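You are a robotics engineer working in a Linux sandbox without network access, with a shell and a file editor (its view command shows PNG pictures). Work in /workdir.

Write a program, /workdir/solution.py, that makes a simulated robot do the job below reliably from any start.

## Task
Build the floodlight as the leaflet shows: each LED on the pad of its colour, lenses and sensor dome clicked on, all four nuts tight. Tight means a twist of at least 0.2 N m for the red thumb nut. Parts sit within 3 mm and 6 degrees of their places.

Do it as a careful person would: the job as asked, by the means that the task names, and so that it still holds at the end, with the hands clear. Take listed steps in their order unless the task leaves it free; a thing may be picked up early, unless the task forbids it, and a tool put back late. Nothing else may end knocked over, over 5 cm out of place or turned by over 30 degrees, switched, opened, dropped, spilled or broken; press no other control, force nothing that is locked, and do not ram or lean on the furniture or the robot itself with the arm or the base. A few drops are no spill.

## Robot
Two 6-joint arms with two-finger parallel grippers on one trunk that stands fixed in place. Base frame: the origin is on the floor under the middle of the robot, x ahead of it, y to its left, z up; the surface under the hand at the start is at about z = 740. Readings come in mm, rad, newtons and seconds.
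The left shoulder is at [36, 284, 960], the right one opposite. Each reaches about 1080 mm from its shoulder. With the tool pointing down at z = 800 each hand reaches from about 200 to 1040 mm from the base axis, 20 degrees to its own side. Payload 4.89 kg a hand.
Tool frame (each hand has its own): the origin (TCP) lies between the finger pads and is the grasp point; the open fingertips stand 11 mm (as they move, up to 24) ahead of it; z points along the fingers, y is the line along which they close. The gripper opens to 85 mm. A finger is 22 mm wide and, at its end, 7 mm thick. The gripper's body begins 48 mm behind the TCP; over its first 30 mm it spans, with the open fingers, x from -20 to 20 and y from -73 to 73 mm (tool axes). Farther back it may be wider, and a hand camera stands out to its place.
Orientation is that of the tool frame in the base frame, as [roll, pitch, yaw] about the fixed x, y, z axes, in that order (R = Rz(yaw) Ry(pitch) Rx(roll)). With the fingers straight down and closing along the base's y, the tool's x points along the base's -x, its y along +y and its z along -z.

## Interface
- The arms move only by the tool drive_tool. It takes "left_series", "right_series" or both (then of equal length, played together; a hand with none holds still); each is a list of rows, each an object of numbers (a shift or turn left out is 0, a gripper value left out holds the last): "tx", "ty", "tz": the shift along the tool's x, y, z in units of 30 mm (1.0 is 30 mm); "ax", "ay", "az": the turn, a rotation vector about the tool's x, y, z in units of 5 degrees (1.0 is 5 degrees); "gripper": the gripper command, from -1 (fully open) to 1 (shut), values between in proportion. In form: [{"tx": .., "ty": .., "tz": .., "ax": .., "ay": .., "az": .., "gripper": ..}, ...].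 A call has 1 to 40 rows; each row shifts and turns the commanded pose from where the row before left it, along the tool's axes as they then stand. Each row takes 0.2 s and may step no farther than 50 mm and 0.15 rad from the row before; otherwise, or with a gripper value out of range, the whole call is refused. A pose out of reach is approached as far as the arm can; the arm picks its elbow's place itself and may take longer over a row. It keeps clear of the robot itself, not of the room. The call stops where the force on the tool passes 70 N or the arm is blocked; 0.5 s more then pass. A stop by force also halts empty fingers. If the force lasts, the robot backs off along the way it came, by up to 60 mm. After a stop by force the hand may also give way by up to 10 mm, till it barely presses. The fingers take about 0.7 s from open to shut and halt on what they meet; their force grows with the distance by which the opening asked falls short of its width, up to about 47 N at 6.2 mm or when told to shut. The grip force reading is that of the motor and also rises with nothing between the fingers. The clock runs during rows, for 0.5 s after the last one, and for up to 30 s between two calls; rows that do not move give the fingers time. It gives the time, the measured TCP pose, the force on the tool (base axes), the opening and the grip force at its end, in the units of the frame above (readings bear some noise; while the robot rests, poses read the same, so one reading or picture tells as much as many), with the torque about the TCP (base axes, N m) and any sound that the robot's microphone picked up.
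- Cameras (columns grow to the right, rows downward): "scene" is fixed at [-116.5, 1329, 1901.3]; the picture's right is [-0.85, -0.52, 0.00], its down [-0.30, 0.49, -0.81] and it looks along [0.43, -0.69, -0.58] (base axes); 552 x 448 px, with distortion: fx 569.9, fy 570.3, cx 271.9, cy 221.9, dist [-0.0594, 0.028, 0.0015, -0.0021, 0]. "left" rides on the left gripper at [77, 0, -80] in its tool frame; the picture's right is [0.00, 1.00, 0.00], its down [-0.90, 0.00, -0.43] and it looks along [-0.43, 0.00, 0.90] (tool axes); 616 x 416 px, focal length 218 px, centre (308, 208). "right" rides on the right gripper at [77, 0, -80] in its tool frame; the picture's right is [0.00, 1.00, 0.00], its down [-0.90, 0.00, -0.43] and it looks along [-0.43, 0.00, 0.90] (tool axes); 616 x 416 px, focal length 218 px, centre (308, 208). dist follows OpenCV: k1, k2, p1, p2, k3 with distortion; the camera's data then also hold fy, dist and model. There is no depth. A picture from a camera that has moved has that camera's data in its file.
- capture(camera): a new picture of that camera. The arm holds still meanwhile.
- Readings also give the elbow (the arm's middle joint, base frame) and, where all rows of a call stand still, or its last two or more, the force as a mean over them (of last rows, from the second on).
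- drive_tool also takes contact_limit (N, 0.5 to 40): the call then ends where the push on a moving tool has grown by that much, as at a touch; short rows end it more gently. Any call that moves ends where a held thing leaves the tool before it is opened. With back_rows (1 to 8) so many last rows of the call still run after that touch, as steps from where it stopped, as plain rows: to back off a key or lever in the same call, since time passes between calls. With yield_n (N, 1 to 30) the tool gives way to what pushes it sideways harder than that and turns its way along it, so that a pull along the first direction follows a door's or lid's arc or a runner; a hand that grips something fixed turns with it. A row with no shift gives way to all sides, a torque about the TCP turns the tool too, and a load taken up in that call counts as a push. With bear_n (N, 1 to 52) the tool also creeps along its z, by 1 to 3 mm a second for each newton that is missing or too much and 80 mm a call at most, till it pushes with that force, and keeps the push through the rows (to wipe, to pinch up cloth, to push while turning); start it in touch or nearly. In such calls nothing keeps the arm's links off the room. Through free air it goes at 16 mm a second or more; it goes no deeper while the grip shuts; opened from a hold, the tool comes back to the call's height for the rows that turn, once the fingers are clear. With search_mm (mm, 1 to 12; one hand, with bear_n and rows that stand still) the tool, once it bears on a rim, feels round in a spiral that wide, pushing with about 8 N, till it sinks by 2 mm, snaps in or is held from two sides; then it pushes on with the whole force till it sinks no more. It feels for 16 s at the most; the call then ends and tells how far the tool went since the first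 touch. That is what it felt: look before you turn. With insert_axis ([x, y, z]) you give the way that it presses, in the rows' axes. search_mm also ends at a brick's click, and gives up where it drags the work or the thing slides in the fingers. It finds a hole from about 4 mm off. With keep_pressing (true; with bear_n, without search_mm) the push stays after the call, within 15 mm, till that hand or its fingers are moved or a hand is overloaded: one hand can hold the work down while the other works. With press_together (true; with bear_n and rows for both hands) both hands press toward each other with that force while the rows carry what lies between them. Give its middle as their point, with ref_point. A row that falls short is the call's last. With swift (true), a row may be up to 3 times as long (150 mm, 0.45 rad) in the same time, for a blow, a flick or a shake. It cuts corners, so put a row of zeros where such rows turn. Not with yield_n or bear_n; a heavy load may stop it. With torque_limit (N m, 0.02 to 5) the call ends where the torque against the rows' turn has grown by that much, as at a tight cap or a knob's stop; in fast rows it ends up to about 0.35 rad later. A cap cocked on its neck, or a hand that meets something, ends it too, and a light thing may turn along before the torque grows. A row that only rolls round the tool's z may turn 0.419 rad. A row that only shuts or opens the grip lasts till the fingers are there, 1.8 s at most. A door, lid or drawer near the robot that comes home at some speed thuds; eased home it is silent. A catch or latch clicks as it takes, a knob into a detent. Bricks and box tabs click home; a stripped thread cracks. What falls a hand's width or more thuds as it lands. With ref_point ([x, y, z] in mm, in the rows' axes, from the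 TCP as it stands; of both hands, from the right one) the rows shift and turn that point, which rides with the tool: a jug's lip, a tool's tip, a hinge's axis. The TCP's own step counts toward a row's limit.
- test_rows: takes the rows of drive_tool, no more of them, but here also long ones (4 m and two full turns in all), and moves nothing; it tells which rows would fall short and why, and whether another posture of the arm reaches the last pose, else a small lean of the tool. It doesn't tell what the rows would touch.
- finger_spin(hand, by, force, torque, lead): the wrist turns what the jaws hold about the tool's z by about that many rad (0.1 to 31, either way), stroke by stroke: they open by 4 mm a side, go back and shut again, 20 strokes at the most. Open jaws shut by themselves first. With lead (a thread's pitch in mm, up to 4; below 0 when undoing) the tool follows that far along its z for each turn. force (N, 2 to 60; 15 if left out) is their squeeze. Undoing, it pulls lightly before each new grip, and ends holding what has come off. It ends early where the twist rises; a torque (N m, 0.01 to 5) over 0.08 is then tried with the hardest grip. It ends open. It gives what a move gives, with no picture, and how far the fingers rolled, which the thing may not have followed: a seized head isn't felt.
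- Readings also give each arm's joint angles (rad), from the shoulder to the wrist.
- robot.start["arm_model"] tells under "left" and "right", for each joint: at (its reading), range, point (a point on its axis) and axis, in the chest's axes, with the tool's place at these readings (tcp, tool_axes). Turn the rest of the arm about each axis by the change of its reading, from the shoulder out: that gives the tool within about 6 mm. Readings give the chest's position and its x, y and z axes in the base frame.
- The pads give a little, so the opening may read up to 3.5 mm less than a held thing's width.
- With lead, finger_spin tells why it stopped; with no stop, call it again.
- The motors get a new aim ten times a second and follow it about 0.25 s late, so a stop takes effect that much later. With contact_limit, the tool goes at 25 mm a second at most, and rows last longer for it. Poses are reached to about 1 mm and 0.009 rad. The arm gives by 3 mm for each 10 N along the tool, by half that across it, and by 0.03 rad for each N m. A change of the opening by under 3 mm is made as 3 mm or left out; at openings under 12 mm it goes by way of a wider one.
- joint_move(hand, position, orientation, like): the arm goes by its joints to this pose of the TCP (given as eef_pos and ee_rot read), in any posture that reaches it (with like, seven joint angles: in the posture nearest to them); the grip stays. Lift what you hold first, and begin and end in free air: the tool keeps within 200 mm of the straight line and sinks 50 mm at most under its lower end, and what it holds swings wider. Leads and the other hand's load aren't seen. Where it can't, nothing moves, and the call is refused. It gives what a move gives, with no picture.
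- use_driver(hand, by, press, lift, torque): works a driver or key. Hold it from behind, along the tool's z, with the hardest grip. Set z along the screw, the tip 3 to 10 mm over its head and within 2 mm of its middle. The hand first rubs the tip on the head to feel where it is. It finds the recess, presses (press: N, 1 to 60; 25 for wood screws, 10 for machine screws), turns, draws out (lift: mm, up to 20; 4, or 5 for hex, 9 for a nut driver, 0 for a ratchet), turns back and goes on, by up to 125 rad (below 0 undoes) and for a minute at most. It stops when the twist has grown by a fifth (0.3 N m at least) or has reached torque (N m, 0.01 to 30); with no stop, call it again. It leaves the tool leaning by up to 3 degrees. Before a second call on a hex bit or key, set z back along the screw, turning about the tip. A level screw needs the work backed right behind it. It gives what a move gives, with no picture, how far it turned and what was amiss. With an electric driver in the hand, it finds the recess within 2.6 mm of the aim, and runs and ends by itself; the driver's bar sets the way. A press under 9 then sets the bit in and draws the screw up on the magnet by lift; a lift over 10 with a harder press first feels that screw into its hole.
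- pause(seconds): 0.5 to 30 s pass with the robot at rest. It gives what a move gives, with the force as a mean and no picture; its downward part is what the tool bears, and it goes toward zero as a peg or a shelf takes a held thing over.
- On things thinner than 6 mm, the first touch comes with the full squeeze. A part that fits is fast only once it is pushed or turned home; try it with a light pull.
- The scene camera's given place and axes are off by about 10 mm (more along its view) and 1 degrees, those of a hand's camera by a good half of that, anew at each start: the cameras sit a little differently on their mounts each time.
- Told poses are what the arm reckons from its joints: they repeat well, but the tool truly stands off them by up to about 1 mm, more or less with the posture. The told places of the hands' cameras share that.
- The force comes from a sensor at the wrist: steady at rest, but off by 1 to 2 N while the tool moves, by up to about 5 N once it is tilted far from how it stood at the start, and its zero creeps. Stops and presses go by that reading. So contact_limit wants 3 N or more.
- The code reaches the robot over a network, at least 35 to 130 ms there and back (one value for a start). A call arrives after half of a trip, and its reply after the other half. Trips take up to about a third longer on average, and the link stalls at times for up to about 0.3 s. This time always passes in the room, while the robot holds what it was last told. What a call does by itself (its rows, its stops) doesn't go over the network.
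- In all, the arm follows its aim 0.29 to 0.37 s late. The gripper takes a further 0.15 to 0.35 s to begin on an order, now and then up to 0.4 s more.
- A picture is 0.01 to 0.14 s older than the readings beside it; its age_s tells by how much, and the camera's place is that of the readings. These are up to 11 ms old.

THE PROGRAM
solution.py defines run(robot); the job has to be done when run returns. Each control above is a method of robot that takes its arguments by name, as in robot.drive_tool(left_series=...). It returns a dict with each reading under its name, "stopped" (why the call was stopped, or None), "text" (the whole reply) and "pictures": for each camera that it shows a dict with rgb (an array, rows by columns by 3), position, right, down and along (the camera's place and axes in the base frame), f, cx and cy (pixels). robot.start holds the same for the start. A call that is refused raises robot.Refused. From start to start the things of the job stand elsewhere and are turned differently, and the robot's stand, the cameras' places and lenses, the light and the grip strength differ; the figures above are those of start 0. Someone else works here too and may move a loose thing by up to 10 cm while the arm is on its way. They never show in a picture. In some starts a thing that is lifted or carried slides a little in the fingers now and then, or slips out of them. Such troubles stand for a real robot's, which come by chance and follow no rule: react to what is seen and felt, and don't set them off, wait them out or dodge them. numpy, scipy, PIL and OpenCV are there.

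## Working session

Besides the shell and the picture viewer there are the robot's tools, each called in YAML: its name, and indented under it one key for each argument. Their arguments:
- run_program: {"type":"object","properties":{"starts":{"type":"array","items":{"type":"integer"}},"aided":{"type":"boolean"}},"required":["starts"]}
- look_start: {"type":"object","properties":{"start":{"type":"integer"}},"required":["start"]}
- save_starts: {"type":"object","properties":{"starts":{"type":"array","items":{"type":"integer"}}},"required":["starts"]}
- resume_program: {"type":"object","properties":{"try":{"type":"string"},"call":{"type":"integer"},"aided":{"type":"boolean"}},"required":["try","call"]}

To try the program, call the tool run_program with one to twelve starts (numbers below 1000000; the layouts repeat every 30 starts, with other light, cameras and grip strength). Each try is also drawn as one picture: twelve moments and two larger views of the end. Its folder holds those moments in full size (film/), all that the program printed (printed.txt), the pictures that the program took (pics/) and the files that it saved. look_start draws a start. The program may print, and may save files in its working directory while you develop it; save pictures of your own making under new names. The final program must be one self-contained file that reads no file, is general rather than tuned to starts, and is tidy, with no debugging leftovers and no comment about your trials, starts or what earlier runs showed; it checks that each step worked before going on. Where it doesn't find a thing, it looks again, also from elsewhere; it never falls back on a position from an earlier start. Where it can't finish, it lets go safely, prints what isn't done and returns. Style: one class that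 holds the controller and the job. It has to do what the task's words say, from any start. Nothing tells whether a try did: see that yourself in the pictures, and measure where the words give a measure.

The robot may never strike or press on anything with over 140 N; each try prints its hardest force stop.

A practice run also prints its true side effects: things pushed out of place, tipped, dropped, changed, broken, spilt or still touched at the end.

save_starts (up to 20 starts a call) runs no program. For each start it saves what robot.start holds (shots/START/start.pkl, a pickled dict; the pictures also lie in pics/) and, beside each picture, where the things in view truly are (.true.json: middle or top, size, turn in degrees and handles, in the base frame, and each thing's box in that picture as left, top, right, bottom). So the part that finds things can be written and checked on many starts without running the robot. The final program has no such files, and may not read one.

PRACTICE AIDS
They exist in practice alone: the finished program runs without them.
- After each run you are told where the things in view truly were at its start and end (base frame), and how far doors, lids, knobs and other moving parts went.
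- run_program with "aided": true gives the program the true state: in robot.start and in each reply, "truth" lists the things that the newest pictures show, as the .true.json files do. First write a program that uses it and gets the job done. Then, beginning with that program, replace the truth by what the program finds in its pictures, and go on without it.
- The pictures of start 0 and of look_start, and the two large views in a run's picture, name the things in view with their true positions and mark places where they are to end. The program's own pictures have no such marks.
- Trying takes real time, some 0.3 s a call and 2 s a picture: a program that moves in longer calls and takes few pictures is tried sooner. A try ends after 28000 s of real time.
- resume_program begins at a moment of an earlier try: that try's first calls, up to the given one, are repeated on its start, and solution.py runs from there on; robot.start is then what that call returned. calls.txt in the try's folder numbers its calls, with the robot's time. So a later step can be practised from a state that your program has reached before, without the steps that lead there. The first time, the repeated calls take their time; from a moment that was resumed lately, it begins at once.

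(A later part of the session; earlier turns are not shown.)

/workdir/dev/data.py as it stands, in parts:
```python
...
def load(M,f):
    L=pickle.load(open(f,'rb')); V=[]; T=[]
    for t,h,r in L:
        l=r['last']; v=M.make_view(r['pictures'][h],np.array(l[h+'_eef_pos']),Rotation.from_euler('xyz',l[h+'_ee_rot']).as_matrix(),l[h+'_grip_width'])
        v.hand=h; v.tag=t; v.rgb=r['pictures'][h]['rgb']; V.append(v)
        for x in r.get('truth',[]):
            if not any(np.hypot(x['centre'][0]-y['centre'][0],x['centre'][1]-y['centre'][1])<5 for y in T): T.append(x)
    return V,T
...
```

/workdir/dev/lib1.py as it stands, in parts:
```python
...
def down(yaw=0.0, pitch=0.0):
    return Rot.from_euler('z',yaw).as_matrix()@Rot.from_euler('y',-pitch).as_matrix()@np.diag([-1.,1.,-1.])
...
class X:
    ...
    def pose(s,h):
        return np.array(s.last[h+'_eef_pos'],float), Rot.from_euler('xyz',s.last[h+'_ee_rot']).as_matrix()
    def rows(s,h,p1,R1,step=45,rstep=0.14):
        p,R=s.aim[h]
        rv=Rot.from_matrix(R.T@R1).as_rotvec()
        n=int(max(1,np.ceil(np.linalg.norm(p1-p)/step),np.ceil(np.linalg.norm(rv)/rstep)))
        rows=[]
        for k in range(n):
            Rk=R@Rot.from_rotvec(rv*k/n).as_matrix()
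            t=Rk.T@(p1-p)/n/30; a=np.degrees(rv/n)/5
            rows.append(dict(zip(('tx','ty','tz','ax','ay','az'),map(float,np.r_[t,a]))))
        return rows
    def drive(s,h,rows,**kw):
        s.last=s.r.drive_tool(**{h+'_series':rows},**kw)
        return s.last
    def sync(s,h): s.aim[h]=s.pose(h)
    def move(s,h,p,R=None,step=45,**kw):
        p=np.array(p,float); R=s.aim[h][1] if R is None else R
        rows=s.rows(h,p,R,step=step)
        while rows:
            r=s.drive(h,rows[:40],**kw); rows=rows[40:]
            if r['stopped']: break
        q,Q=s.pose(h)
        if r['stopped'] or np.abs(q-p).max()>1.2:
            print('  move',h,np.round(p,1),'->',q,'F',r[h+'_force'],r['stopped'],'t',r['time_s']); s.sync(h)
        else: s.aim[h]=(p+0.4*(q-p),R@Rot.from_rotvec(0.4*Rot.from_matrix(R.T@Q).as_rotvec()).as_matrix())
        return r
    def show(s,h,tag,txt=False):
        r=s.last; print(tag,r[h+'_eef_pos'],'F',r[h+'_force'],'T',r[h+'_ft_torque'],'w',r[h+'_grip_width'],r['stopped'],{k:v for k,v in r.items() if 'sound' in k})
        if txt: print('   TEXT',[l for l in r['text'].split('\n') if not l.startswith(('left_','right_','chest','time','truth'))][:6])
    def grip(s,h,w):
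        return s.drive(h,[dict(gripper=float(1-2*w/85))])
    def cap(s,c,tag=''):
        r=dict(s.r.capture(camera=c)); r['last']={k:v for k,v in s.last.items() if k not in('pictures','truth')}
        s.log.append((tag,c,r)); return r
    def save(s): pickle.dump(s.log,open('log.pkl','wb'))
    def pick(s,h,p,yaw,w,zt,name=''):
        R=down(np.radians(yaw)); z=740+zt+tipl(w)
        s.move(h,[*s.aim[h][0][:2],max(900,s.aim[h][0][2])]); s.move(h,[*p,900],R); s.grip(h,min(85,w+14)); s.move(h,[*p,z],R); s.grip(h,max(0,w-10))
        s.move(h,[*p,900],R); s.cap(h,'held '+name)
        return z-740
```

run_program:
  starts: [0]
  aided: true

```text
start 0: the program ran to its end; ended at 208 s after 141 calls; force stops 0; side effects: none; picture: runs/011_start0/film.png
truly, at the start (base frame, mm): warm flood led middle [532.0, -12.0, 746.0], turned 114.0 degrees; flood reflector middle [831.0, 483.0, 756.0], turned 98.0 degrees; cool flood led middle [637.0, 283.0, 746.0], turned -105.0 degrees; flood reflector middle [743.0, 453.0, 756.0], turned 120.0 degrees; warm flood led middle [422.0, -175.0, 746.0], turned -83.0 degrees; flood reflector middle [525.0, 71.0, 756.0], turned -35.0 degrees; cool flood led middle [550.0, -102.0, 746.0], turned -117.0 degrees; flood reflector middle [506.0, 292.0, 756.0], turned 80.0 degrees; floodlight shell middle [813.0, 237.0, 763.0], turned -68.0 degrees; floodlight front middle [795.0, -215.0, 748.0], turned -90.0 degrees; flood lens middle [637.0, -250.0, 745.0], turned 28.0 degrees; red thumb nut middle [615.0, 375.0, 747.0], turned 108.0 degrees; flood lens middle [430.0, -109.0, 745.0], turned 87.0 degrees; red thumb nut middle [602.0, 209.0, 747.0], turned -15.0 degrees; flood lens middle [750.0,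 -371.0, 745.0], turned -92.0 degrees; flood lens middle [500.0, -246.0, 745.0], turned -90.0 degrees
truly, at the end (base frame, mm): warm flood led middle [532.0, -12.0, 746.0], turned 114.0 degrees; flood reflector middle [831.0, 483.0, 756.0], turned 98.0 degrees; cool flood led middle [637.0, 283.0, 746.0], turned -105.0 degrees; flood reflector middle [743.0, 453.0, 756.0], turned 120.0 degrees; warm flood led middle [422.0, -175.0, 746.0], turned -83.0 degrees; flood reflector middle [525.0, 71.0, 756.0], turned -35.0 degrees; cool flood led middle [550.0, -102.0, 746.0], turned -117.0 degrees; flood reflector middle [506.0, 292.0, 756.0], turned 80.0 degrees; floodlight shell middle [813.0, 237.0, 763.0], turned -68.0 degrees; floodlight front middle [795.0, -215.0, 748.0], turned -90.0 degrees; flood lens middle [637.0, -250.0, 745.0], turned 28.0 degrees; red thumb nut middle [615.0, 375.0, 747.0], turned 108.0 degrees; flood lens middle [430.0, -109.0, 745.0], turned 87.0 degrees; red thumb nut middle [602.0, 209.0, 747.0], turned -15.0 degrees; flood lens middle [750.0, -371.0, 745.0], turned -92.0 degrees; red thumb nut middle [786.0, -453.0, 747.0], turned 96.0 degrees
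long mean [-0.65 -0.02 -0.31  0.62 -0.21  3.23] sd [0.46 0.44 0.3  2.25 3.27 2.89]
zero mean [-0.61 -0.01 -0.24  0.53 -0.47  3.52] sd [0.41 0.44 0.23 1.46 1.84 2.07]
down60 mean [-0.59 -0.02 -0.14  0.08  0.05  3.52] sd [0.38 0.4  0.2  2.03 1.93 2.07]
down10 mean [-0.49  0.02 -0.06  0.58 -0.7   3.52] sd [0.41 0.47 0.33 1.25 1.87 2.07]
up3down3 mean [-0.56  0.04 -0.16  0.57 -0.71  3.52] sd [0.4  0.38 0.26 1.25 1.86 2.07]
slow mean [-0.52  0.12 -0.22  0.66 -0.73  3.52] sd [0.37 0.41 0.25 1.33 1.77 2.07]
side2 mean [-0.62 -0.   -0.28  0.73 -0.89  3.52] sd [0.47 0.32 0.24 1.26 1.88 2.07]
side.5 mean [-0.3  -0.11 -0.24  0.66 -0.73  3.52] sd [0.34 0.46 0.22 1.33 1.77 2.07]
up mean [-0.74 -0.17 -0.26  0.88 -0.96  3.23] sd [0.35 0.47 0.15 1.37 1.91 2.15]
```

```bash
cd /workdir; python3 - <<'E'
s=open('dev/lib1.py').read()
a=s.index("        if r['stopped'] or np.abs"); b=s.index("        return r\n    def show")
s=s[:a]+"""        if r['stopped']: s.aim[h]=(q,R)
        elif np.abs(q-p).max()>3: print('  short',h,np.round(p,1),'->',q,'F',r[h+'_force']); s.aim[h]=(q,R)
        else: s.aim[h]=(p+0.6*(q-p),R@Rot.from_rotvec(0.15*Rot.from_matrix(R.T@Q).as_rotvec()).as_matrix())
"""+s[b:]
s=s.replace("r['stopped'],{k:v for k,v in r.items() if 'sound' in k})","(r['stopped'] or '')[:60],{k:v for k,v in r.items() if not k.startswith(('left','right','chest','time','truth','text','stopped','pictures'))})")
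s=s.replace("('left_','right_','chest','time','truth'))]","('left','right','chest','time','truth'))]")
s=s.replace("        s.move(h,[*s.aim[h][0][:2],max(900,s.aim[h][0][2])]); s.move(h,[*p,900],R); s.grip(h,min(85,w+14)); s.move(h,[*p,z],R); s.grip(h,max(0,w-10))",
"""        s.move(h,[*s.aim[h][0][:2],max(900,s.aim[h][0][2])]); s.move(h,[*p,900],R); s.grip(h,min(85,w+14))
        T=[t for t in s.cap(h,'hover '+name).get('truth',[]) if name in t['name']]
        if T:
            t=min(T,key=lambda t:np.hypot(*(np.array(t['centre'][:2])-p)))
            if np.hypot(*(np.array(t['centre'][:2])-p))>3: print('MOVED',p,t['centre']); p=t['centre'][:2]; s.move(h,[*p,900],R)
        s.move(h,[*p,z+3],R); s.move(h,[*p,z],R); s.grip(h,max(0,w-10))""")
open('dev/lib1.py','w').write(s)
E
cat dev/lib1.py > solution.py; cat >> solution.py <<'E'
B=np.array([700,15.])
def run(robot):
    x=X(robot); x.move('left',[430,400,1050],down())
    h='right'
    def put(pad,z0,dz,off,name,w,yaw=0,force=10):
        p=B+pad+off
        x.move(h,[*p,900],down(np.radians(yaw))); x.cap(h,'over '+name); x.move(h,[*p,z0+dz+10])
        x.cap(h,'near '+name)
        x.move(h,[*p,z0+dz-3],step=1,contact_limit=4); x.show(h,name+' %s expect z %.1f'%(off,z0+dz))
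        t=x.last['time_s']
        x.drive(h,[{}]*3,bear_n=force,search_mm=4); x.sync(h); x.show(h,'  search %.1fs'%(x.last['time_s']-t),True); x.cap(h,'in '+name)
        return x.aim[h][0][:2]
    def leave(p,w,name):
        x.grip(h,w+8); x.move(h,[*p,900]); r=x.cap(h,'after '+name)
        print('   ',[(t['name'][-6:],t['centre'],t['tilt']) for t in r['truth'] if np.hypot(*(np.array(t['centre'][:2])-p))<20])
    dz=x.pick(h,[550,-102],-117+90,36,5.5,'led'); p=put([36,36],770,dz,[0,0],'led',36); leave(p,36,'led')
    dz=x.pick(h,[532,-12],114-90,36,5.5,'led'); p=put([36,-36],770,dz,[2,0],'led',36); leave(p,36,'led')
    dz=x.pick(h,[422,-175],7,36,5.5,'led'); p=put([-36,36],770,dz,[0,3],'led',36,yaw=3); leave(p,36,'led')
    x.move(h,[430,-350,1050],down()); h='left'
    dz=x.pick(h,[637,283],-15,36,5.5,'led'); p=put([-36,-36],770,dz,[1,1],'led',36); leave(p,36,'led')
    for q,pad,off in (([831,483],[36,36],[0,0]),([743,453],[36,-36],[1.5,0]),([525,71],[-36,36],[0,2.5]),([506,292],[-36,-36],[0,0])):
        dz=x.pick(h,q,0,50,22,'refl'); p=put(pad,774,dz,off,'refl',50); leave(p,50,'refl')
    x.move(h,[*B,900]); x.cap(h,'all refl')
    x.move(h,[430,400,1050],down()); h='right'; x.move(h,[600,-200,950])
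    for q,pad,off,f in (([637,-250],[36,36],[0,0],15),([430,-109],[36,-36],[1.5,0],30),([750,-371],[-36,36],[0,2.5],45),([500,-246],[-36,-36],[0,0],50)):
        dz=x.pick(h,q,0,50,3.5,'lens'); p=put(pad,803,dz,off,'lens',50,force=f); leave(p,50,'lens')
    x.move(h,[*B,900]); x.cap(h,'all lens')
    x.save()
E
```

```text
(no output)
```

run_program:
  starts: [0]
  aided: true

```text
start 0: the program ran to its end; ended at 410 s after 236 calls; force stops 0; side effects: none; picture: runs/012_start0/film.png
truly, at the start (base frame, mm): warm flood led middle [532.0, -12.0, 746.0], turned 114.0 degrees; flood reflector middle [831.0, 483.0, 756.0], turned 98.0 degrees; cool flood led middle [637.0, 283.0, 746.0], turned -105.0 degrees; flood reflector middle [743.0, 453.0, 756.0], turned 120.0 degrees; warm flood led middle [422.0, -175.0, 746.0], turned -83.0 degrees; flood reflector middle [525.0, 71.0, 756.0], turned -35.0 degrees; cool flood led middle [550.0, -102.0, 746.0], turned -117.0 degrees; flood reflector middle [506.0, 292.0, 756.0], turned 80.0 degrees; floodlight shell middle [813.0, 237.0, 763.0], turned -68.0 degrees; floodlight front middle [795.0, -215.0, 748.0], turned -90.0 degrees; flood lens middle [637.0, -250.0, 745.0], turned 28.0 degrees; red thumb nut middle [615.0, 375.0, 747.0], turned 108.0 degrees; flood lens middle [430.0, -109.0, 745.0], turned 87.0 degrees; red thumb nut middle [602.0, 209.0, 747.0], turned -15.0 degrees; flood lens middle [750.0, -371.0, 745.0], turned -92.0 degrees; flood lens middle [500.0, -246.0, 745.0], turned -90.0 degrees
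truly, at the end (base frame, mm): warm flood led middle [736.0, -21.0, 776.0], turned 90.0 degrees; flood reflector middle [734.0, 49.0, 786.0], turned 97.0 degrees; cool flood led middle [664.0, -21.0, 776.0], turned -90.0 degrees; flood reflector middle [736.0, -20.0, 791.0], turned 109.0 degrees; warm flood led middle [664.0, 51.0, 776.0], turned -90.0 degrees; flood reflector middle [665.0, 52.0, 791.0], turned -36.0 degrees; cool flood led middle [588.0, -184.0, 746.0], turned -118.0 degrees; flood reflector middle [664.0, -21.0, 791.0], turned 98.0 degrees; floodlight shell middle [813.0, 237.0, 763.0], turned -68.0 degrees; floodlight front middle [795.0, -215.0, 748.0], turned -90.0 degrees; flood lens middle [734.0, 50.0, 806.0], turned 31.0 degrees; red thumb nut middle [615.0, 375.0, 747.0], turned 108.0 degrees; flood lens middle [736.0, -20.0, 811.0], turned 86.0 degrees; red thumb nut middle [602.0, 209.0, 747.0], turned -15.0 degrees; flood lens middle [665.0, 52.0, 810.0], turned -92.0 degrees; flood lens middle [664.0, -21.0, 811.0], turned -97.0 degrees
-0.02, 0.07, 0.0] w 49.6 stopped in row 14 (right hand): the force on the tool change {}
  search 17.3s [736.1, 53.4, 826.2] F [1.4, -0.7, 10.2] T [-0.05, 0.02, 0.0] w 49.6  {'the right tool went since the first touch': [-0.2, 0.7, -0.6]}
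   TEXT ['the right tool went since the first touch: [-0.2, 0.7, -0.6]']
  short right [736.1  53.4 900. ] -> [735.9  53.1 895.8] F [0.2, 0.3, 0.6]
    [('lector', [734.0, 49.0, 786.0], 0), ('d lens', [734.0, 49.0, 806.0], 0)]
  short right [ 430. -109.  900.] -> [ 431.7 -113.4  901.6] F [0.3, 0.7, 0.7]
lens [1.5, 0] expect z 827.7 [737.8, -20.2, 831.5] F [0.0, 0.5, 1.3] T [-0.07, -0.01, 0.02] w 50.1 stopped in row 10 (right hand): the force on the tool change {}
  search 17.4s [735.1, -19.1, 829.3] F [-4.5, -7.5, 10.3] T [-0.35, 0.3, 0.02] w 50.1  {'the right tool went since the first touch': [-3.0, 0.8, -2.0]}
   TEXT ['the right tool went since the first touch: [-3.0, 0.8, -2.0]']
  short right [735.1 -19.1 900. ] -> [734.9 -17.2 896. ] F [0.2, 0.4, 0.7]
    [('od led', [736.0, -21.0, 776.0], 0), ('lector', [736.0, -20.0, 791.0], 0), ('d lens', [736.0, -20.0, 811.0], 0)]
  short right [ 750. -371.  900.] -> [ 751.1 -371.5  896.1] F [0.6, 0.5, 0.5]
lens [0, 2.5] expect z 827.7 [664.2, 54.3, 831.2] F [0.5, 0.4, 2.0] T [-0.02, 0.05, 0.01] w 50.1 stopped in row 12 (right hand): the force on the tool change {}
  search 6.5s [666.2, 52.0, 827.8] F [-1.7, -1.0, 4.0] T [-0.08, 0.16, 0.02] w 50.1 stopped in row 3 (right hand): it sank and bears again, or i {'the right tool went since the first touch': [2.0, -2.6, -3.0], 'heard': 'snap'}
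   TEXT ['the right tool went since the first touch: [2.0, -2.6, -3.0]', 'heard: snap', 'stopped in row 3 (right hand): it sank and bears again, or is held from two sides; the commanded pose is now the measured one']
    [('od led', [664.0, 51.0, 776.0], 0), ('lector', [665.0, 52.0, 791.0], 0), ('d lens', [665.0, 52.0, 810.0], 0)]
lens [0, 0] expect z 827.7 [664.2, -21.2, 829.7] F [0.4, 0.6, 1.5] T [-0.06, 0.03, 0.0] w 49.6 stopped in row 13 (right hand): the force on the tool change {}
  search 17.4s [664.4, -21.4, 829.4] F [1.3, 1.3, 8.4] T [0.01, -0.01, -0.01] w 49.6  {'the right tool went since the first touch': [0.1, -0.3, 0.0]}
   TEXT ['the right tool went since the first touch: [0.1, -0.3, 0.0]']
  short right [664.4 -21.4 900. ] -> [663.2 -21.9 895.9] F [0.2, 0.3, 0.4]
    [('od led', [664.0, -21.0, 776.0], 0), ('lector', [664.0, -21.0, 791.0], 0), ('d lens', [664.0, -21.0, 811.0], 0)]
```

```bash
cd /workdir; cut -c1-330 runs/012_start0/printed.txt
```

```text
led [0, 0] expect z 798.7 [736.1, 51.2, 797.2] F [0.0, -0.4, 0.8] T [0.02, 0.02, 0.01] w 26.0 stopped in row 13 (right hand): the force on the tool change {}
  search 17.4s [735.8, 51.3, 793.9] F [2.3, -1.9, 9.2] T [-0.21, -0.06, -0.08] w 26.3  {'the right tool went since the first touch': [-0.5, 0.3, -2.5]}
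   TEXT ['the right tool went since the first touch: [-0.5, 0.3, -2.5]']
  short right [735.8  51.3 900. ] -> [734.3  51.8 895.5] F [0.0, 0.3, -0.3]
    []
led [2, 0] expect z 798.7 [737.9, -20.6, 801.3] F [-0.1, -0.1, 0.6] T [-0.01, 0.04, 0.02] w 36.1 stopped in row 11 (right hand): the force on the tool change {}
  search 6.7s [736.4, -21.9, 798.7] F [1.5, 1.0, 1.5] T [-0.11, 0.06, -0.06] w 36.1 stopped in row 3 (right hand): it sank and bears again, or i {'the right tool went since the first touch': [-1.3, -1.2, -2.5]}
   TEXT ['the right tool went since the first touch: [-1.3, -1.2, -2.5]', 'stopped in row 3 (right hand): it sank and bears again, or is held from two sides; the commanded pose is now the measured one']
    [('od led', [736.0, -21.0, 776.0], 0)]
led [0, 3] expect z 798.7 [663.2, 54.3, 802.8] F [0.5, 0.1, 1.5] T [0.01, 0.02, 0.01] w 36.1 stopped in row 10 (right hand): the force on the tool change {}
  search 10.1s [664.5, 51.0, 801.6] F [0.3, -0.3, 1.2] T [-0.04, 0.02, -0.01] w 36.1 stopped in row 3 (right hand): it sank and bears again, or i {'the right tool went since the first touch': [1.0, -3.0, -1.1]}
   TEXT ['the right tool went since the first touch: [1.0, -3.0, -1.1]', 'stopped in row 3 (right hand): it sank and bears again, or is held from two sides; the commanded pose is now the measured one']
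    [('od led', [664.0, 51.0, 776.0], 0)]
led [1, 1] expect z 798.7 [665.3, -20.3, 801.4] F [-0.2, -0.9, 1.0] T [0.08, 0.03, 0.01] w 36.1 stopped in row 12 (left hand): the force on the tool changed {}
  search 5.5s [665.1, -20.7, 798.7] F [-1.1, -0.6, 0.9] T [-0.02, -0.06, -0.02] w 36.1 stopped in row 3 (left hand): it sank and bears again, or is {'the left tool went since the first touch': [-0.1, -0.2, -2.5]}
   TEXT ['the left tool went since the first touch: [-0.1, -0.2, -2.5]', 'stopped in row 3 (left hand): it sank and bears again, or is held from two sides; the commanded pose is now the measured one']
    [('od led', [664.0, -21.0, 776.0], 0)]
refl [0, 0] expect z 817.2 [736.4, 51.0, 814.8] F [-0.2, 0.2, 0.0] T [-0.03, -0.03, 0.01] w 49.6  {}
  search 17.5s [735.8, 50.7, 813.3] F [0.8, 0.1, 7.6] T [-0.03, 0.03, 0.0] w 49.6  {'the left tool went since the first touch': [-0.6, -0.4, 0.0]}
   TEXT ['the left tool went since the first touch: [-0.6, -0.4, 0.0]']
  short left [735.8  50.7 900. ] -> [735.5  51.1 896. ] F [-0.1, -0.3, 0.0]
    [('lector', [736.0, 47.0, 786.0], 0)]
refl [1.5, 0] expect z 817.2 [736.0, -21.5, 823.3] F [-0.4, 0.0, 1.0] T [0.03, -0.02, 0.01] w 50.1 stopped in row 8 (left hand): the force on the tool changed  {}
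  search 17.4s [733.0, -22.2, 818.4] F [8.6, 5.6, 8.6] T [0.21, -0.27, -0.02] w 50.1  {'the left tool went since the first touch': [-3.3, -0.7, -4.5]}
   TEXT ['the left tool went since the first touch: [-3.3, -0.7, -4.5]']
  short left [733.  -22.2 900. ] -> [730.7 -24.3 894.9] F [-0.4, 0.0, -0.1]
    [('od led', [736.0, -21.0, 776.0], 0), ('lector', [735.0, -21.0, 791.0], 0)]
refl [0, 2.5] expect z 817.2 [663.7, 53.2, 825.1] F [0.2, -0.1, 1.3] T [0.02, 0.02, 0.02] w 49.6 stopped in row 6 (left hand): the force on the tool changed  {}
  search 3.4s [663.6, 52.4, 818.3] F [0.0, -0.6, 1.4] T [-0.03, 0.01, 0.02] w 49.6 stopped in row 3 (left hand): it sank and bears again, or is {'the left tool went since the first touch': [-0.1, -1.0, -6.7]}
   TEXT ['the left tool went since the first touch: [-0.1, -1.0, -6.7]', 'stopped in row 3 (left hand): it sank and bears again, or is held from two sides; the commanded pose is now the measured one']
    [('od led', [664.0, 51.0, 776.0], 0), ('lector', [664.0, 52.0, 791.0], 0)]
refl [0, 0] expect z 817.2 [663.9, -21.1, 818.4] F [0.2, 0.2, 0.9] T [-0.05, -0.01, 0.01] w 49.3 stopped in row 12 (left hand): the force on the tool changed {}
  search 17.3s [663.6, -22.8, 818.7] F [1.6, 7.9, 8.9] T [0.19, -0.07, -0.04] w 48.7  {'the left tool went since the first touch': [-0.3, -1.5, 0.3]}
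   TEXT ['the left tool went since the first touch: [-0.3, -1.5, 0.3]']
  short left [663.6 -22.8 900. ] -> [661.9 -25.3 894.7] F [0.1, 0.3, 0.0]
    [('od led', [664.0, -22.0, 776.0], 0), ('lector', [663.0, -22.0, 791.0], 0)]
lens [0, 0] expect z 827.7 [736.4, 51.3, 827.1] F [0.5, 0.3, 1.4] T [-0.02, 0.07, 0.0] w 49.6 stopped in row 14 (right hand): the force on the tool change {}
  search 17.3s [736.1, 53.4, 826.2] F [1.4, -0.7, 10.2] T [-0.05, 0.02, 0.0] w 49.6  {'the right tool went since the first touch': [-0.2, 0.7, -0.6]}
   TEXT ['the right tool went since the first touch: [-0.2, 0.7, -0.6]']
  short right [736.1  53.4 900. ] -> [735.9  53.1 895.8] F [0.2, 0.3, 0.6]
    [('lector', [734.0, 49.0, 786.0], 0), ('d lens', [734.0, 49.0, 806.0], 0)]
  short right [ 430. -109.  900.] -> [ 431.7 -113.4  901.6] F [0.3, 0.7, 0.7]
lens [1.5, 0] expect z 827.7 [737.8, -20.2, 831.5] F [0.0, 0.5, 1.3] T [-0.07, -0.01, 0.02] w 50.1 stopped in row 10 (right hand): the force on the tool change {}
  search 17.4s [735.1, -19.1, 829.3] F [-4.5, -7.5, 10.3] T [-0.35, 0.3, 0.02] w 50.1  {'the right tool went since the first touch': [-3.0, 0.8, -2.0]}
   TEXT ['the right tool went since the first touch: [-3.0, 0.8, -2.0]']
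  short right [735.1 -19.1 900. ] -> [734.9 -17.2 896. ] F [0.2, 0.4, 0.7]
    [('od led', [736.0, -21.0, 776.0], 0), ('lector', [736.0, -20.0, 791.0], 0), ('d lens', [736.0, -20.0, 811.0], 0)]
  short right [ 750. -371.  900.] -> [ 751.1 -371.5  896.1] F [0.6, 0.5, 0.5]
lens [0, 2.5] expect z 827.7 [664.2, 54.3, 831.2] F [0.5, 0.4, 2.0] T [-0.02, 0.05, 0.01] w 50.1 stopped in row 12 (right hand): the force on the tool change {}
  search 6.5s [666.2, 52.0, 827.8] F [-1.7, -1.0, 4.0] T [-0.08, 0.16, 0.02] w 50.1 stopped in row 3 (right hand): it sank and bears again, or i {'the right tool went since the first touch': [2.0, -2.6, -3.0], 'heard': 'snap'}
   TEXT ['the right tool went since the first touch: [2.0, -2.6, -3.0]', 'heard: snap', 'stopped in row 3 (right hand): it sank and bears again, or is held from two sides; the commanded pose is now the measured one']
    [('od led', [664.0, 51.0, 776.0], 0), ('lector', [665.0, 52.0, 791.0], 0), ('d lens', [665.0, 52.0, 810.0], 0)]
lens [0, 0] expect z 827.7 [664.2, -21.2, 829.7] F [0.4, 0.6, 1.5] T [-0.06, 0.03, 0.0] w 49.6 stopped in row 13 (right hand): the force on the tool change {}
  search 17.4s [664.4, -21.4, 829.4] F [1.3, 1.3, 8.4] T [0.01, -0.01, -0.01] w 49.6  {'the right tool went since the first touch': [0.1, -0.3, 0.0]}
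   TEXT ['the right tool went since the first touch: [0.1, -0.3, 0.0]']
  short right [664.4 -21.4 900. ] -> [663.2 -21.9 895.9] F [0.2, 0.3, 0.4]
    [('od led', [664.0, -21.0, 776.0], 0), ('lector', [664.0, -21.0, 791.0], 0), ('d lens', [664.0, -21.0, 811.0], 0)]
```

```bash
cd /workdir; python3 - <<'E'
s=open('dev/lib1.py').read()
s=s.replace("        s.move(h,[*p,900],R); s.cap(h,'held '+name)\n","""        gw=s.last[h+'_grip_width']
        s.move(h,[*p,900],R); s.cap(h,'held '+name)
        if abs(gw-w)>3 and name!='x': print('EMPTY',gw); return s.pick(h,p,yaw,w,zt,name)
        if abs(s.last[h+'_grip_width']-gw)>1: print('WIDTH CHANGED',gw,s.last[h+'_grip_width'])
""")
s=s.replace("print('  short',h,np.round(p,1),'->',q,'F',r[h+'_force']); s.aim[h]=(q,R)","s.aim[h]=(q,R)")
open('dev/lib1.py','w').write(s)
E
cat dev/lib1.py > solution.py; cat >> solution.py <<'E'
B=np.array([700,15.])
def run(robot):
    x=X(robot); x.move('left',[430,400,1050],down())
    h='right'
    def put(pad,z0,dz,off,name,w,yaw=0,force=10,hi=900):
        p=B+pad+off
        x.move(h,[*p,hi],down(np.radians(yaw))); x.cap(h,'over '+name); x.move(h,[*p,z0+dz+(10 if hi==900 else 70)])
        x.cap(h,'near '+name)
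        x.move(h,[*p,z0+dz-3],step=2,contact_limit=4); z=x.pose(h)[0][2]; print(name,off,'over seat %.1f'%(z-z0-dz),x.last.get('heard'))
        if z-z0-dz>2.4:
            x.drive(h,[{}]*3,bear_n=force,search_mm=3); x.sync(h); x.show(h,'  search %.1f'%(x.pose(h)[0][2]-z0-dz))
        x.cap(h,'in '+name)
        return x.aim[h][0][:2]
    def leave(p,w,name):
        x.grip(h,w+8); x.move(h,[*p,900]); r=x.cap(h,'after '+name)
        print('   ',[(t['name'][-6:],t['centre'],t['tilt']) for t in r['truth'] if np.hypot(*(np.array(t['centre'][:2])-p))<20])
    dz=x.pick(h,[550,-102],-117+90,36,5.5,'cool'); p=put([36,36],770,dz,[0,0],'led',36); leave(p,36,'led')
    dz=x.pick(h,[532,-12],114-90,36,5.5,'warm'); p=put([36,-36],770,dz,[0,0],'led',36); leave(p,36,'led')
    dz=x.pick(h,[422,-175],7,36,5.5,'warm'); p=put([-36,36],770,dz,[0,0],'led',36); leave(p,36,'led')
    x.move(h,[430,-350,1050],down()); h='left'
    dz=x.pick(h,[637,283],-15,36,5.5,'cool'); p=put([-36,-36],770,dz,[0,0],'led',36); leave(p,36,'led')
    for q,pad,off in (([831,483],[36,36],[0,0]),([743,453],[36,-36],[0,0]),([525,71],[-36,36],[0,0]),([506,292],[-36,-36],[0,0])):
        dz=x.pick(h,q,0,50,22,'refl'); p=put(pad,775,dz,off,'refl',50); leave(p,50,'refl')
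    x.move(h,[*B,900]); x.cap(h,'all refl')
    x.move(h,[430,400,1050],down()); h='right'; x.move(h,[600,-200,950])
    for q,pad,off,f in (([637,-250],[36,36],[0,0],15),([430,-109],[36,-36],[1,0],30),([750,-371],[-36,36],[0,1.5],45),([500,-246],[-36,-36],[0,0],50)):
        dz=x.pick(h,q,0,50,4,'lens'); p=put(pad,804,dz,off,'lens',50,force=10)
        z=x.pose(h)[0][2]
        for f in (8,15,25,35,48):
            r=x.drive(h,[{}]*4,bear_n=f); x.show(h,'   press %d'%f)
            if r.get('heard'): break
        x.drive(h,[{}]*4,bear_n=1); x.show(h,'   relax'); x.sync(h)
        leave(p,50,'lens')
    x.move(h,[*B,900]); x.cap(h,'all lens')
    x.move(h,[430,-350,1050],down()); h='left'
    a=np.radians(-68); p=np.array([813,237])+82.5*np.array([-np.sin(a+np.pi/2),np.cos(a+np.pi/2)])
    dz=x.pick(h,p,-68+90,3,26,'x'); x.show(h,'shell held'); x.move(h,[*p,960]); x.cap(h,'shell')
    p=put([0,82.5],770,dz,[0,0],'shell',3,hi=960); leave(p,10,'shell')
    x.move(h,[*B,900]); x.cap(h,'all shell')
    x.move(h,[430,400,1050],down()); h='right'; x.move(h,[600,-200,950])
    dz=x.pick(h,[795,-215],0,20,4.5,'front'); x.show(h,'front held')
    p=put([0,0],816,dz,[0,0],'front',20,hi=901); leave(p,20,'front')
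    x.save()
E
```

```text
(no output)
```

run_program:
  starts: [0]
  aided: true

```text
start 0: the program ran to its end; ended at 335 s after 287 calls; force stops 0; side effects: none; picture: runs/013_start0/film.png
truly, at the start (base frame, mm): warm flood led middle [532.0, -12.0, 746.0], turned 114.0 degrees; flood reflector middle [831.0, 483.0, 756.0], turned 98.0 degrees; cool flood led middle [637.0, 283.0, 746.0], turned -105.0 degrees; flood reflector middle [743.0, 453.0, 756.0], turned 120.0 degrees; warm flood led middle [422.0, -175.0, 746.0], turned -83.0 degrees; flood reflector middle [525.0, 71.0, 756.0], turned -35.0 degrees; cool flood led middle [550.0, -102.0, 746.0], turned -117.0 degrees; flood reflector middle [506.0, 292.0, 756.0], turned 80.0 degrees; floodlight shell middle [813.0, 237.0, 763.0], turned -68.0 degrees; floodlight front middle [795.0, -215.0, 748.0], turned -90.0 degrees; flood lens middle [637.0, -250.0, 745.0], turned 28.0 degrees; red thumb nut middle [615.0, 375.0, 747.0], turned 108.0 degrees; flood lens middle [430.0, -109.0, 745.0], turned 87.0 degrees; red thumb nut middle [602.0, 209.0, 747.0], turned -15.0 degrees; flood lens middle [750.0, -371.0, 745.0], turned -92.0 degrees; flood lens middle [500.0, -246.0, 745.0], turned -90.0 degrees
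truly, at the end (base frame, mm): warm flood led middle [736.0, -21.0, 776.0], turned 90.0 degrees; flood reflector middle [736.0, 51.0, 791.0], turned 98.0 degrees; cool flood led middle [664.0, -21.0, 776.0], turned -90.0 degrees; flood reflector middle [737.0, -21.0, 791.0], turned 118.0 degrees; warm flood led middle [664.0, 51.0, 776.0], turned -90.0 degrees; flood reflector middle [664.0, 52.0, 791.0], turned -35.0 degrees; cool flood led middle [736.0, 51.0, 776.0], turned -90.0 degrees; flood reflector middle [663.0, -21.0, 791.0], turned 79.0 degrees; floodlight shell middle [701.0, 15.0, 793.0], turned -90.0 degrees; floodlight front middle [701.0, 15.0, 824.0], turned -90.0 degrees; flood lens middle [736.0, 51.0, 810.0], turned 29.0 degrees; red thumb nut middle [615.0, 375.0, 747.0], turned 108.0 degrees; flood lens middle [737.0, -21.0, 810.0], turned 87.0 degrees; red thumb nut middle [602.0, 209.0, 747.0], turned -15.0 degrees; flood lens middle [664.0, 52.0, 810.0], turned -92.0 degrees; flood lens middle [663.0, -21.0, 810.0], turned -90.0 degrees
03] w 49.6  {}
   press 25 [736.8, 50.6, 830.4] F [-5.5, -3.3, 24.4] T [-0.14, 0.2, 0.04] w 49.6  {}
   press 35 [737.1, 50.9, 829.1] F [-4.5, -2.4, 32.1] T [-0.14, 0.16, 0.0] w 49.6  {'heard': 'snap'}
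   relax [736.8, 50.8, 830.0] F [0.6, 0.5, 2.3] T [0.0, -0.04, 0.0] w 49.6  {}
    [('lector', [736.0, 51.0, 791.0], 0), ('od led', [736.0, 51.0, 776.0], 0), ('d lens', [736.0, 51.0, 810.0], 0)]
lens [1, 0] over seat 1.9 None
   press 8 [736.7, -21.1, 830.9] F [-2.0, -0.6, 8.2] T [-0.1, 0.1, 0.01] w 50.1  {}
   press 15 [736.7, -21.1, 830.8] F [-3.8, -1.7, 15.9] T [-0.12, 0.15, 0.01] w 50.1  {}
   press 25 [736.7, -21.1, 830.7] F [-6.5, -3.1, 25.1] T [-0.13, 0.21, 0.02] w 50.1  {}
   press 35 [736.8, -21.1, 830.4] F [-8.9, -4.1, 34.8] T [-0.22, 0.18, -0.01] w 50.1  {}
   press 48 [737.4, -20.8, 826.2] F [-10.0, -4.1, 44.6] T [-0.25, 0.27, 0.07] w 50.1  {'heard': 'snap'}
   relax [737.4, -21.1, 826.4] F [0.5, 0.4, 2.6] T [-0.08, 0.04, 0.02] w 50.1  {}
    [('od led', [736.0, -21.0, 776.0], 0), ('lector', [736.0, -21.0, 791.0], 0), ('d lens', [736.0, -21.0, 810.0], 0)]
lens [0, 1.5] over seat 1.5 None
   press 8 [664.3, 51.9, 830.4] F [-0.8, -0.7, 8.5] T [-0.11, 0.06, 0.01] w 50.1  {}
   press 15 [664.4, 51.9, 830.3] F [-3.3, -2.0, 14.9] T [-0.14, 0.07, 0.02] w 50.1  {}
   press 25 [665.2, 52.1, 829.2] F [-3.8, -4.9, 24.2] T [-0.26, 0.15, 0.02] w 50.1  {'heard': 'snap'}
   relax [664.9, 52.0, 829.6] F [1.2, -2.1, 1.3] T [-0.15, -0.06, 0.01] w 50.1  {}
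    [('od led', [664.0, 51.0, 776.0], 0), ('lector', [664.0, 52.0, 791.0], 0), ('d lens', [664.0, 52.0, 810.0], 0)]
lens [0, 0] over seat 0.6 None
   press 8 [664.5, -21.2, 829.6] F [-0.6, 0.0, 9.2] T [-0.08, 0.07, 0.0] w 50.1  {}
   press 15 [664.7, -21.1, 829.5] F [0.2, 0.5, 14.7] T [-0.09, 0.13, 0.01] w 50.1  {}
   press 25 [665.0, -21.1, 829.4] F [-2.5, -1.3, 25.1] T [-0.09, 0.15, 0.01] w 50.1  {}
   press 35 [665.6, -21.2, 828.1] F [-4.0, -1.9, 32.8] T [-0.2, 0.15, 0.01] w 50.1  {'heard': 'snap'}
   relax [664.6, -21.4, 828.6] F [1.4, 1.5, 3.2] T [-0.04, -0.02, 0.02] w 50.1  {}
    [('od led', [664.0, -21.0, 776.0], 0), ('lector', [663.0, -21.0, 791.0], 0), ('d lens', [663.0, -21.0, 810.0], 0)]
shell held [781.9, 313.7, 900.1] F [-0.3, -0.1, -2.6] T [0.18, 0.04, 0.0] w 2.8  {}
shell [0, 0] over seat 2.4 None
    []
front held [794.7, -215.1, 900.2] F [0.0, 0.5, -1.7] T [-0.06, 0.0, 0.0] w 19.9  {}
front [0, 0] over seat -0.0 None
    [(' shell', [701.0, 15.0, 793.0], 0), (' front', [701.0, 15.0, 824.0], 0)]
```

```bash
cd /workdir; cut -c1-250 runs/013_start0/printed.txt | head -42; tail -3 runs/013_start0/calls.txt
```

```text
led [0, 0] over seat 0.1 None
    [('od led', [736.0, 51.0, 776.0], 0)]
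led [0, 0] over seat 0.0 None
    [('od led', [736.0, -21.0, 776.0], 0)]
led [0, 0] over seat -0.2 None
    [('od led', [664.0, 51.0, 776.0], 0)]
led [0, 0] over seat -0.2 None
    [('od led', [664.0, -21.0, 776.0], 0)]
refl [0, 0] over seat 0.0 None
    [('lector', [736.0, 51.0, 791.0], 0), ('od led', [736.0, 51.0, 776.0], 0)]
refl [0, 0] over seat 0.0 None
    [('od led', [736.0, -21.0, 776.0], 0), ('lector', [737.0, -21.0, 791.0], 0)]
refl [0, 0] over seat -0.1 None
    [('od led', [664.0, 51.0, 776.0], 0), ('lector', [664.0, 51.0, 791.0], 0)]
refl [0, 0] over seat 0.1 None
    [('od led', [664.0, -21.0, 776.0], 0), ('lector', [664.0, -21.0, 791.0], 0)]
lens [0, 0] over seat 1.7 None
   press 8 [736.6, 50.6, 830.6] F [-0.7, -0.4, 7.6] T [-0.06, 0.12, 0.02] w 49.6  {}
   press 15 [736.6, 50.6, 830.5] F [-3.2, -1.8, 15.3] T [-0.12, 0.16, 0.03] w 49.6  {}
   press 25 [736.8, 50.6, 830.4] F [-5.5, -3.3, 24.4] T [-0.14, 0.2, 0.04] w 49.6  {}
   press 35 [737.1, 50.9, 829.1] F [-4.5, -2.4, 32.1] T [-0.14, 0.16, 0.0] w 49.6  {'heard': 'snap'}
   relax [736.8, 50.8, 830.0] F [0.6, 0.5, 2.3] T [0.0, -0.04, 0.0] w 49.6  {}
    [('lector', [736.0, 51.0, 791.0], 0), ('od led', [736.0, 51.0, 776.0], 0), ('d lens', [736.0, 51.0, 810.0], 0)]
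lens [1, 0] over seat 1.9 None
   press 8 [736.7, -21.1, 830.9] F [-2.0, -0.6, 8.2] T [-0.1, 0.1, 0.01] w 50.1  {}
   press 15 [736.7, -21.1, 830.8] F [-3.8, -1.7, 15.9] T [-0.12, 0.15, 0.01] w 50.1  {}
   press 25 [736.7, -21.1, 830.7] F [-6.5, -3.1, 25.1] T [-0.13, 0.21, 0.02] w 50.1  {}
   press 35 [736.8, -21.1, 830.4] F [-8.9, -4.1, 34.8] T [-0.22, 0.18, -0.01] w 50.1  {}
   press 48 [737.4, -20.8, 826.2] F [-10.0, -4.1, 44.6] T [-0.25, 0.27, 0.07] w 50.1  {'heard': 'snap'}
   relax [737.4, -21.1, 826.4] F [0.5, 0.4, 2.6] T [-0.08, 0.04, 0.02] w 50.1  {}
    [('od led', [736.0, -21.0, 776.0], 0), ('lector', [736.0, -21.0, 791.0], 0), ('d lens', [736.0, -21.0, 810.0], 0)]
lens [0, 1.5] over seat 1.5 None
   press 8 [664.3, 51.9, 830.4] F [-0.8, -0.7, 8.5] T [-0.11, 0.06, 0.01] w 50.1  {}
   press 15 [664.4, 51.9, 830.3] F [-3.3, -2.0, 14.9] T [-0.14, 0.07, 0.02] w 50.1  {}
   press 25 [665.2, 52.1, 829.2] F [-3.8, -4.9, 24.2] T [-0.26, 0.15, 0.02] w 50.1  {'heard': 'snap'}
   relax [664.9, 52.0, 829.6] F [1.2, -2.1, 1.3] T [-0.15, -0.06, 0.01] w 50.1  {}
    [('od led', [664.0, 51.0, 776.0], 0), ('lector', [664.0, 52.0, 791.0], 0), ('d lens', [664.0, 52.0, 810.0], 0)]
lens [0, 0] over seat 0.6 None
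   press 8 [664.5, -21.2, 829.6] F [-0.6, 0.0, 9.2] T [-0.08, 0.07, 0.0] w 50.1  {}
   press 15 [664.7, -21.1, 829.5] F [0.2, 0.5, 14.7] T [-0.09, 0.13, 0.01] w 50.1  {}
   press 25 [665.0, -21.1, 829.4] F [-2.5, -1.3, 25.1] T [-0.09, 0.15, 0.01] w 50.1  {}
   press 35 [665.6, -21.2, 828.1] F [-4.0, -1.9, 32.8] T [-0.2, 0.15, 0.01] w 50.1  {'heard': 'snap'}
285 333.5 s drive_tool
286 334.6 s drive_tool
287 334.7 s capture
```

```bash
cd /workdir; cat dev/lib1.py > solution.py; cat >> solution.py <<'E'
B=np.array([700,15.])
def run(robot):
    x=X(robot); h='right'
    x.move(h,[430,-350,1050],down()); h='left'
    def nut(q,stud,off,lead,**kw):
        dz=x.pick(h,q,0,26,3,'nut'); p=B+stud+off
        x.move(h,[*p,900],down()); x.cap(h,'over nut'); x.move(h,[*p,832+dz+6]); x.cap(h,'near nut')
        x.move(h,[*p,819+dz],step=1,contact_limit=4); z=x.pose(h)[0][2]; print('nut',off,'bottom at %.1f'%(z-dz),x.last.get('heard'))
        x.cap(h,'on nut')
        for k in range(4):
            t=x.last['time_s']
            x.last=robot.finger_spin(hand=h,lead=lead,**kw); x.sync(h); x.show(h,'  spin %.0fs bottom %.1f yaw %.2f'%(x.last['time_s']-t,x.pose(h)[0][2]-dz,x.last[h+'_ee_rot'][2]))
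            print([l for l in x.last['text'].split('\n') if not l.startswith(('left_','right_','chest','time','truth','right joints'))])
            r=x.cap(h,'spun nut'); print('   ',[(t['name'][-6:],t['centre'],t['tilt'],t['yaw']) for t in r['truth'] if np.hypot(*(np.array(t['centre'][:2])-p))<20 and 'nut' in t['name']])
            if x.last['stopped']: break
        x.move(h,[*x.pose(h)[0][:2],900]); x.move(h,[*p,900],down()); x.cap(h,'after nut')
    nut([615,375],[68,68],[0,0],1.0,by=31,torque=0.3)
    nut([602,209],[-68,68],[1.2,0],2.0,by=31,torque=0.3,force=25)
    x.save()
E
```

```text
(no output)
```

resume_program:
  try: "013_start0"
  call: 287
  aided: true

```text
start 0: the program ran to its end; ended at 730 s after 49 calls; force stops 0; side effects: none; picture: runs/014_start0/film.png
truly, at the start (base frame, mm): warm flood led middle [532.0, -12.0, 746.0], turned 114.0 degrees; flood reflector middle [831.0, 483.0, 756.0], turned 98.0 degrees; cool flood led middle [637.0, 283.0, 746.0], turned -105.0 degrees; flood reflector middle [743.0, 453.0, 756.0], turned 120.0 degrees; warm flood led middle [422.0, -175.0, 746.0], turned -83.0 degrees; flood reflector middle [525.0, 71.0, 756.0], turned -35.0 degrees; cool flood led middle [550.0, -102.0, 746.0], turned -117.0 degrees; flood reflector middle [506.0, 292.0, 756.0], turned 80.0 degrees; floodlight shell middle [813.0, 237.0, 763.0], turned -68.0 degrees; floodlight front middle [795.0, -215.0, 748.0], turned -90.0 degrees; flood lens middle [637.0, -250.0, 745.0], turned 28.0 degrees; red thumb nut middle [615.0, 375.0, 747.0], turned 108.0 degrees; flood lens middle [430.0, -109.0, 745.0], turned 87.0 degrees; red thumb nut middle [602.0, 209.0, 747.0], turned -15.0 degrees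; flood lens middle [750.0, -371.0, 745.0], turned -92.0 degrees; flood lens middle [500.0, -246.0, 745.0], turned -90.0 degrees
truly, at the end (base frame, mm): flood reflector middle [736.0, 51.0, 791.0], turned 98.0 degrees; flood reflector middle [737.0, -21.0, 791.0], turned 118.0 degrees; warm flood led middle [664.0, 52.0, 776.0], turned -90.0 degrees; flood reflector middle [664.0, 52.0, 791.0], turned -35.0 degrees; flood reflector middle [663.0, -21.0, 791.0], turned 79.0 degrees; floodlight shell middle [700.0, 16.0, 793.0], turned -90.0 degrees; floodlight front middle [701.0, 15.0, 824.0], turned -90.0 degrees; flood lens middle [736.0, 51.0, 810.0], turned 29.0 degrees; red thumb nut middle [768.0, 83.0, 827.0], turned 92.0 degrees; flood lens middle [737.0, -21.0, 810.0], turned 87.0 degrees; red thumb nut middle [632.0, 83.0, 827.0], turned 161.0 degrees; flood lens middle [664.0, 52.0, 810.0], turned -92.0 degrees; flood lens middle [663.0, -21.0, 810.0], turned -90.0 degrees; red thumb nut middle [624.0, -470.0, 747.0], turned -98.0 degrees; sensor dome middle [499.0, -171.0, 752.0], turned 133.0 degrees; floodlight body middle [700.0, 15.0, 786.0], turned -90.0 degrees
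nut [0, 0] bottom at 826.3 None
  spin 68s bottom 824.4 yaw 0.18 [768.3, 83.6, 851.4] F [0.2, 0.1, 0.0] T [-0.01, 0.04, 0.0] w 38.1  {'fingers rolled': 18.675, 'strokes': 7}
['fingers rolled: 18.675', 'strokes: 7']
    [('mb nut', [768.0, 83.0, 830.0], 0, 116.0)]
  spin 67s bottom 821.7 yaw 0.18 [768.1, 83.3, 848.7] F [0.2, 0.1, 0.1] T [0.0, 0.04, 0.01] w 38.1  {'fingers rolled': 15.708, 'strokes': 6}
['fingers rolled: 15.708', 'strokes: 6']
    [('mb nut', [768.0, 83.0, 827.0], 0, -65.0)]
  spin 36s bottom 821.4 yaw 2.96 [768.5, 83.5, 848.4] F [0.1, 0.4, 0.5] T [-0.03, 0.02, 0.01] w 38.1 the twist at the wrist rose to the torque asked for {'fingers rolled': 3.159, 'strokes': 4}
['fingers rolled: 3.159', 'strokes: 4', 'stopped: the twist at the wrist rose to the torque asked for']
    [('mb nut', [768.0, 83.0, 827.0], 0, 92.0)]
nut [1.2, 0] bottom at 831.3 None
  spin 69s bottom 829.7 yaw 0.18 [632.3, 83.0, 856.7] F [0.4, 0.1, 0.2] T [0.0, 0.07, 0.01] w 38.1  {'fingers rolled': 18.675, 'strokes': 7}
['fingers rolled: 18.675', 'strokes: 7']
    [('mb nut', [632.0, 83.0, 830.0], 0, -4.0)]
  spin 67s bottom 827.0 yaw 0.19 [632.4, 83.3, 854.0] F [0.2, 0.5, 0.0] T [-0.06, 0.03, 0.02] w 38.1  {'fingers rolled': 15.708, 'strokes': 6}
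['fingers rolled: 15.708', 'strokes: 6']
    [('mb nut', [632.0, 83.0, 828.0], 0, 176.0)]
  spin 49s bottom 825.5 yaw 3.09 [632.1, 82.9, 852.5] F [0.5, 0.5, 0.3] T [-0.05, 0.06, 0.0] w 38.1 the twist at the wrist rose to the torque asked for {'fingers rolled': 6.301, 'strokes': 5}
['fingers rolled: 6.301', 'strokes: 5', 'stopped: the twist at the wrist rose to the torque asked for']
    [('mb nut', [632.0, 83.0, 827.0], 0, 161.0)]
```

```bash
cd /workdir
cat dev/lib1.py > solution.py; cat >> solution.py <<'E'
B=np.array([700,15.])
def run(robot):
    x=X(robot); h='left'
    x.move(h,[430,400,1050],down()); h='right'
    dz=x.pick(h,[499,-171],0,30,4,'dome'); p=B+[0.5,0]
    x.move(h,[*p,900],down()); x.cap(h,'over dome'); x.move(h,[*p,833+dz+6]); x.cap(h,'near dome')
    x.move(h,[*p,816+dz],step=1,contact_limit=4); z=x.pose(h)[0][2]; print('dome bottom at %.1f'%(z-dz),x.last.get('heard'))
    for f in (8,15,25,35,48):
        r=x.drive(h,[{}]*4,bear_n=f); x.show(h,'   press %d bottom %.1f'%(f,x.pose(h)[0][2]-dz))
        if r.get('heard'): break
    x.drive(h,[{}]*4,bear_n=1); x.show(h,'   relax'); x.sync(h)
    x.grip(h,40); x.move(h,[*p,900]); r=x.cap(h,'after dome'); print([t for t in r['truth'] if 'dome' in t['name'] or 'front' in t['name']])
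    x.save()
E
python3 - <<'E'
import json,glob,re
for s in range(30):
    for f in glob.glob(f'shots/{s}/pics/*.true.json'):
        for t in json.load(open(f))['things']:
            if 'front' in t['name']: fr=t['centre']
            if 'shell' in t['name']: sh=t['centre']
    print(s,fr[:2],sh[:2],end=' | ')
E
```

```text
0 [795.0, -215.0] [813.0, 237.0] | 1 [829.0, -230.0] [845.0, 245.0] | 2 [795.0, -215.0] [784.0, 243.0] | 3 [932.0, -208.0] [907.0, 238.0] | 4 [764.0, -188.0] [720.0, 286.0] | 5 [902.0, -242.0] [945.0, 195.0] | 6 [821.0, -307.0] [877.0, 175.0] | 7 [765.0, -249.0] [786.0, 183.0] | 8 [800.0, -283.0] [738.0, 115.0] | 9 [745.0, -215.0] [745.0, 245.0] | 10 [745.0, -215.0] [745.0, 245.0] | 11 [837.0, -241.0] [824.0, 262.0] | 12 [739.0, -245.0] [737.0, 230.0] | 13 [739.0, -257.0] [745.0, 245.0] | 14 [837.0, -234.0] [838.0, 273.0] | 15 [661.0, -198.0] [741.0, 223.0] | 16 [770.0, -255.0] [787.0, 165.0] | 17 [889.0, -286.0] [902.0, 317.0] | 18 [883.0, -251.0] [895.0, 195.0] | 19 [730.0, -197.0] [745.0, 245.0] | 20 [845.0, -265.0] [807.0, 245.0] | 21 [845.0, -215.0] [824.0, 285.0] | 22 [895.0, -215.0] [860.0, 289.0] | 23 [922.0, -257.0] [945.0, 195.0] | 24 [945.0, -215.0] [918.0, 213.0] | 25 [844.0, -262.0] [880.0, 178.0] | 26 [945.0, -215.0] [918.0, 242.0] | 27 [745.0, -265.0] [745.0, 195.0] | 28 [862.0, -195.0] [895.0, 245.0] | 29 [895.0, -215.0] [880.0, 224.0] | 
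```

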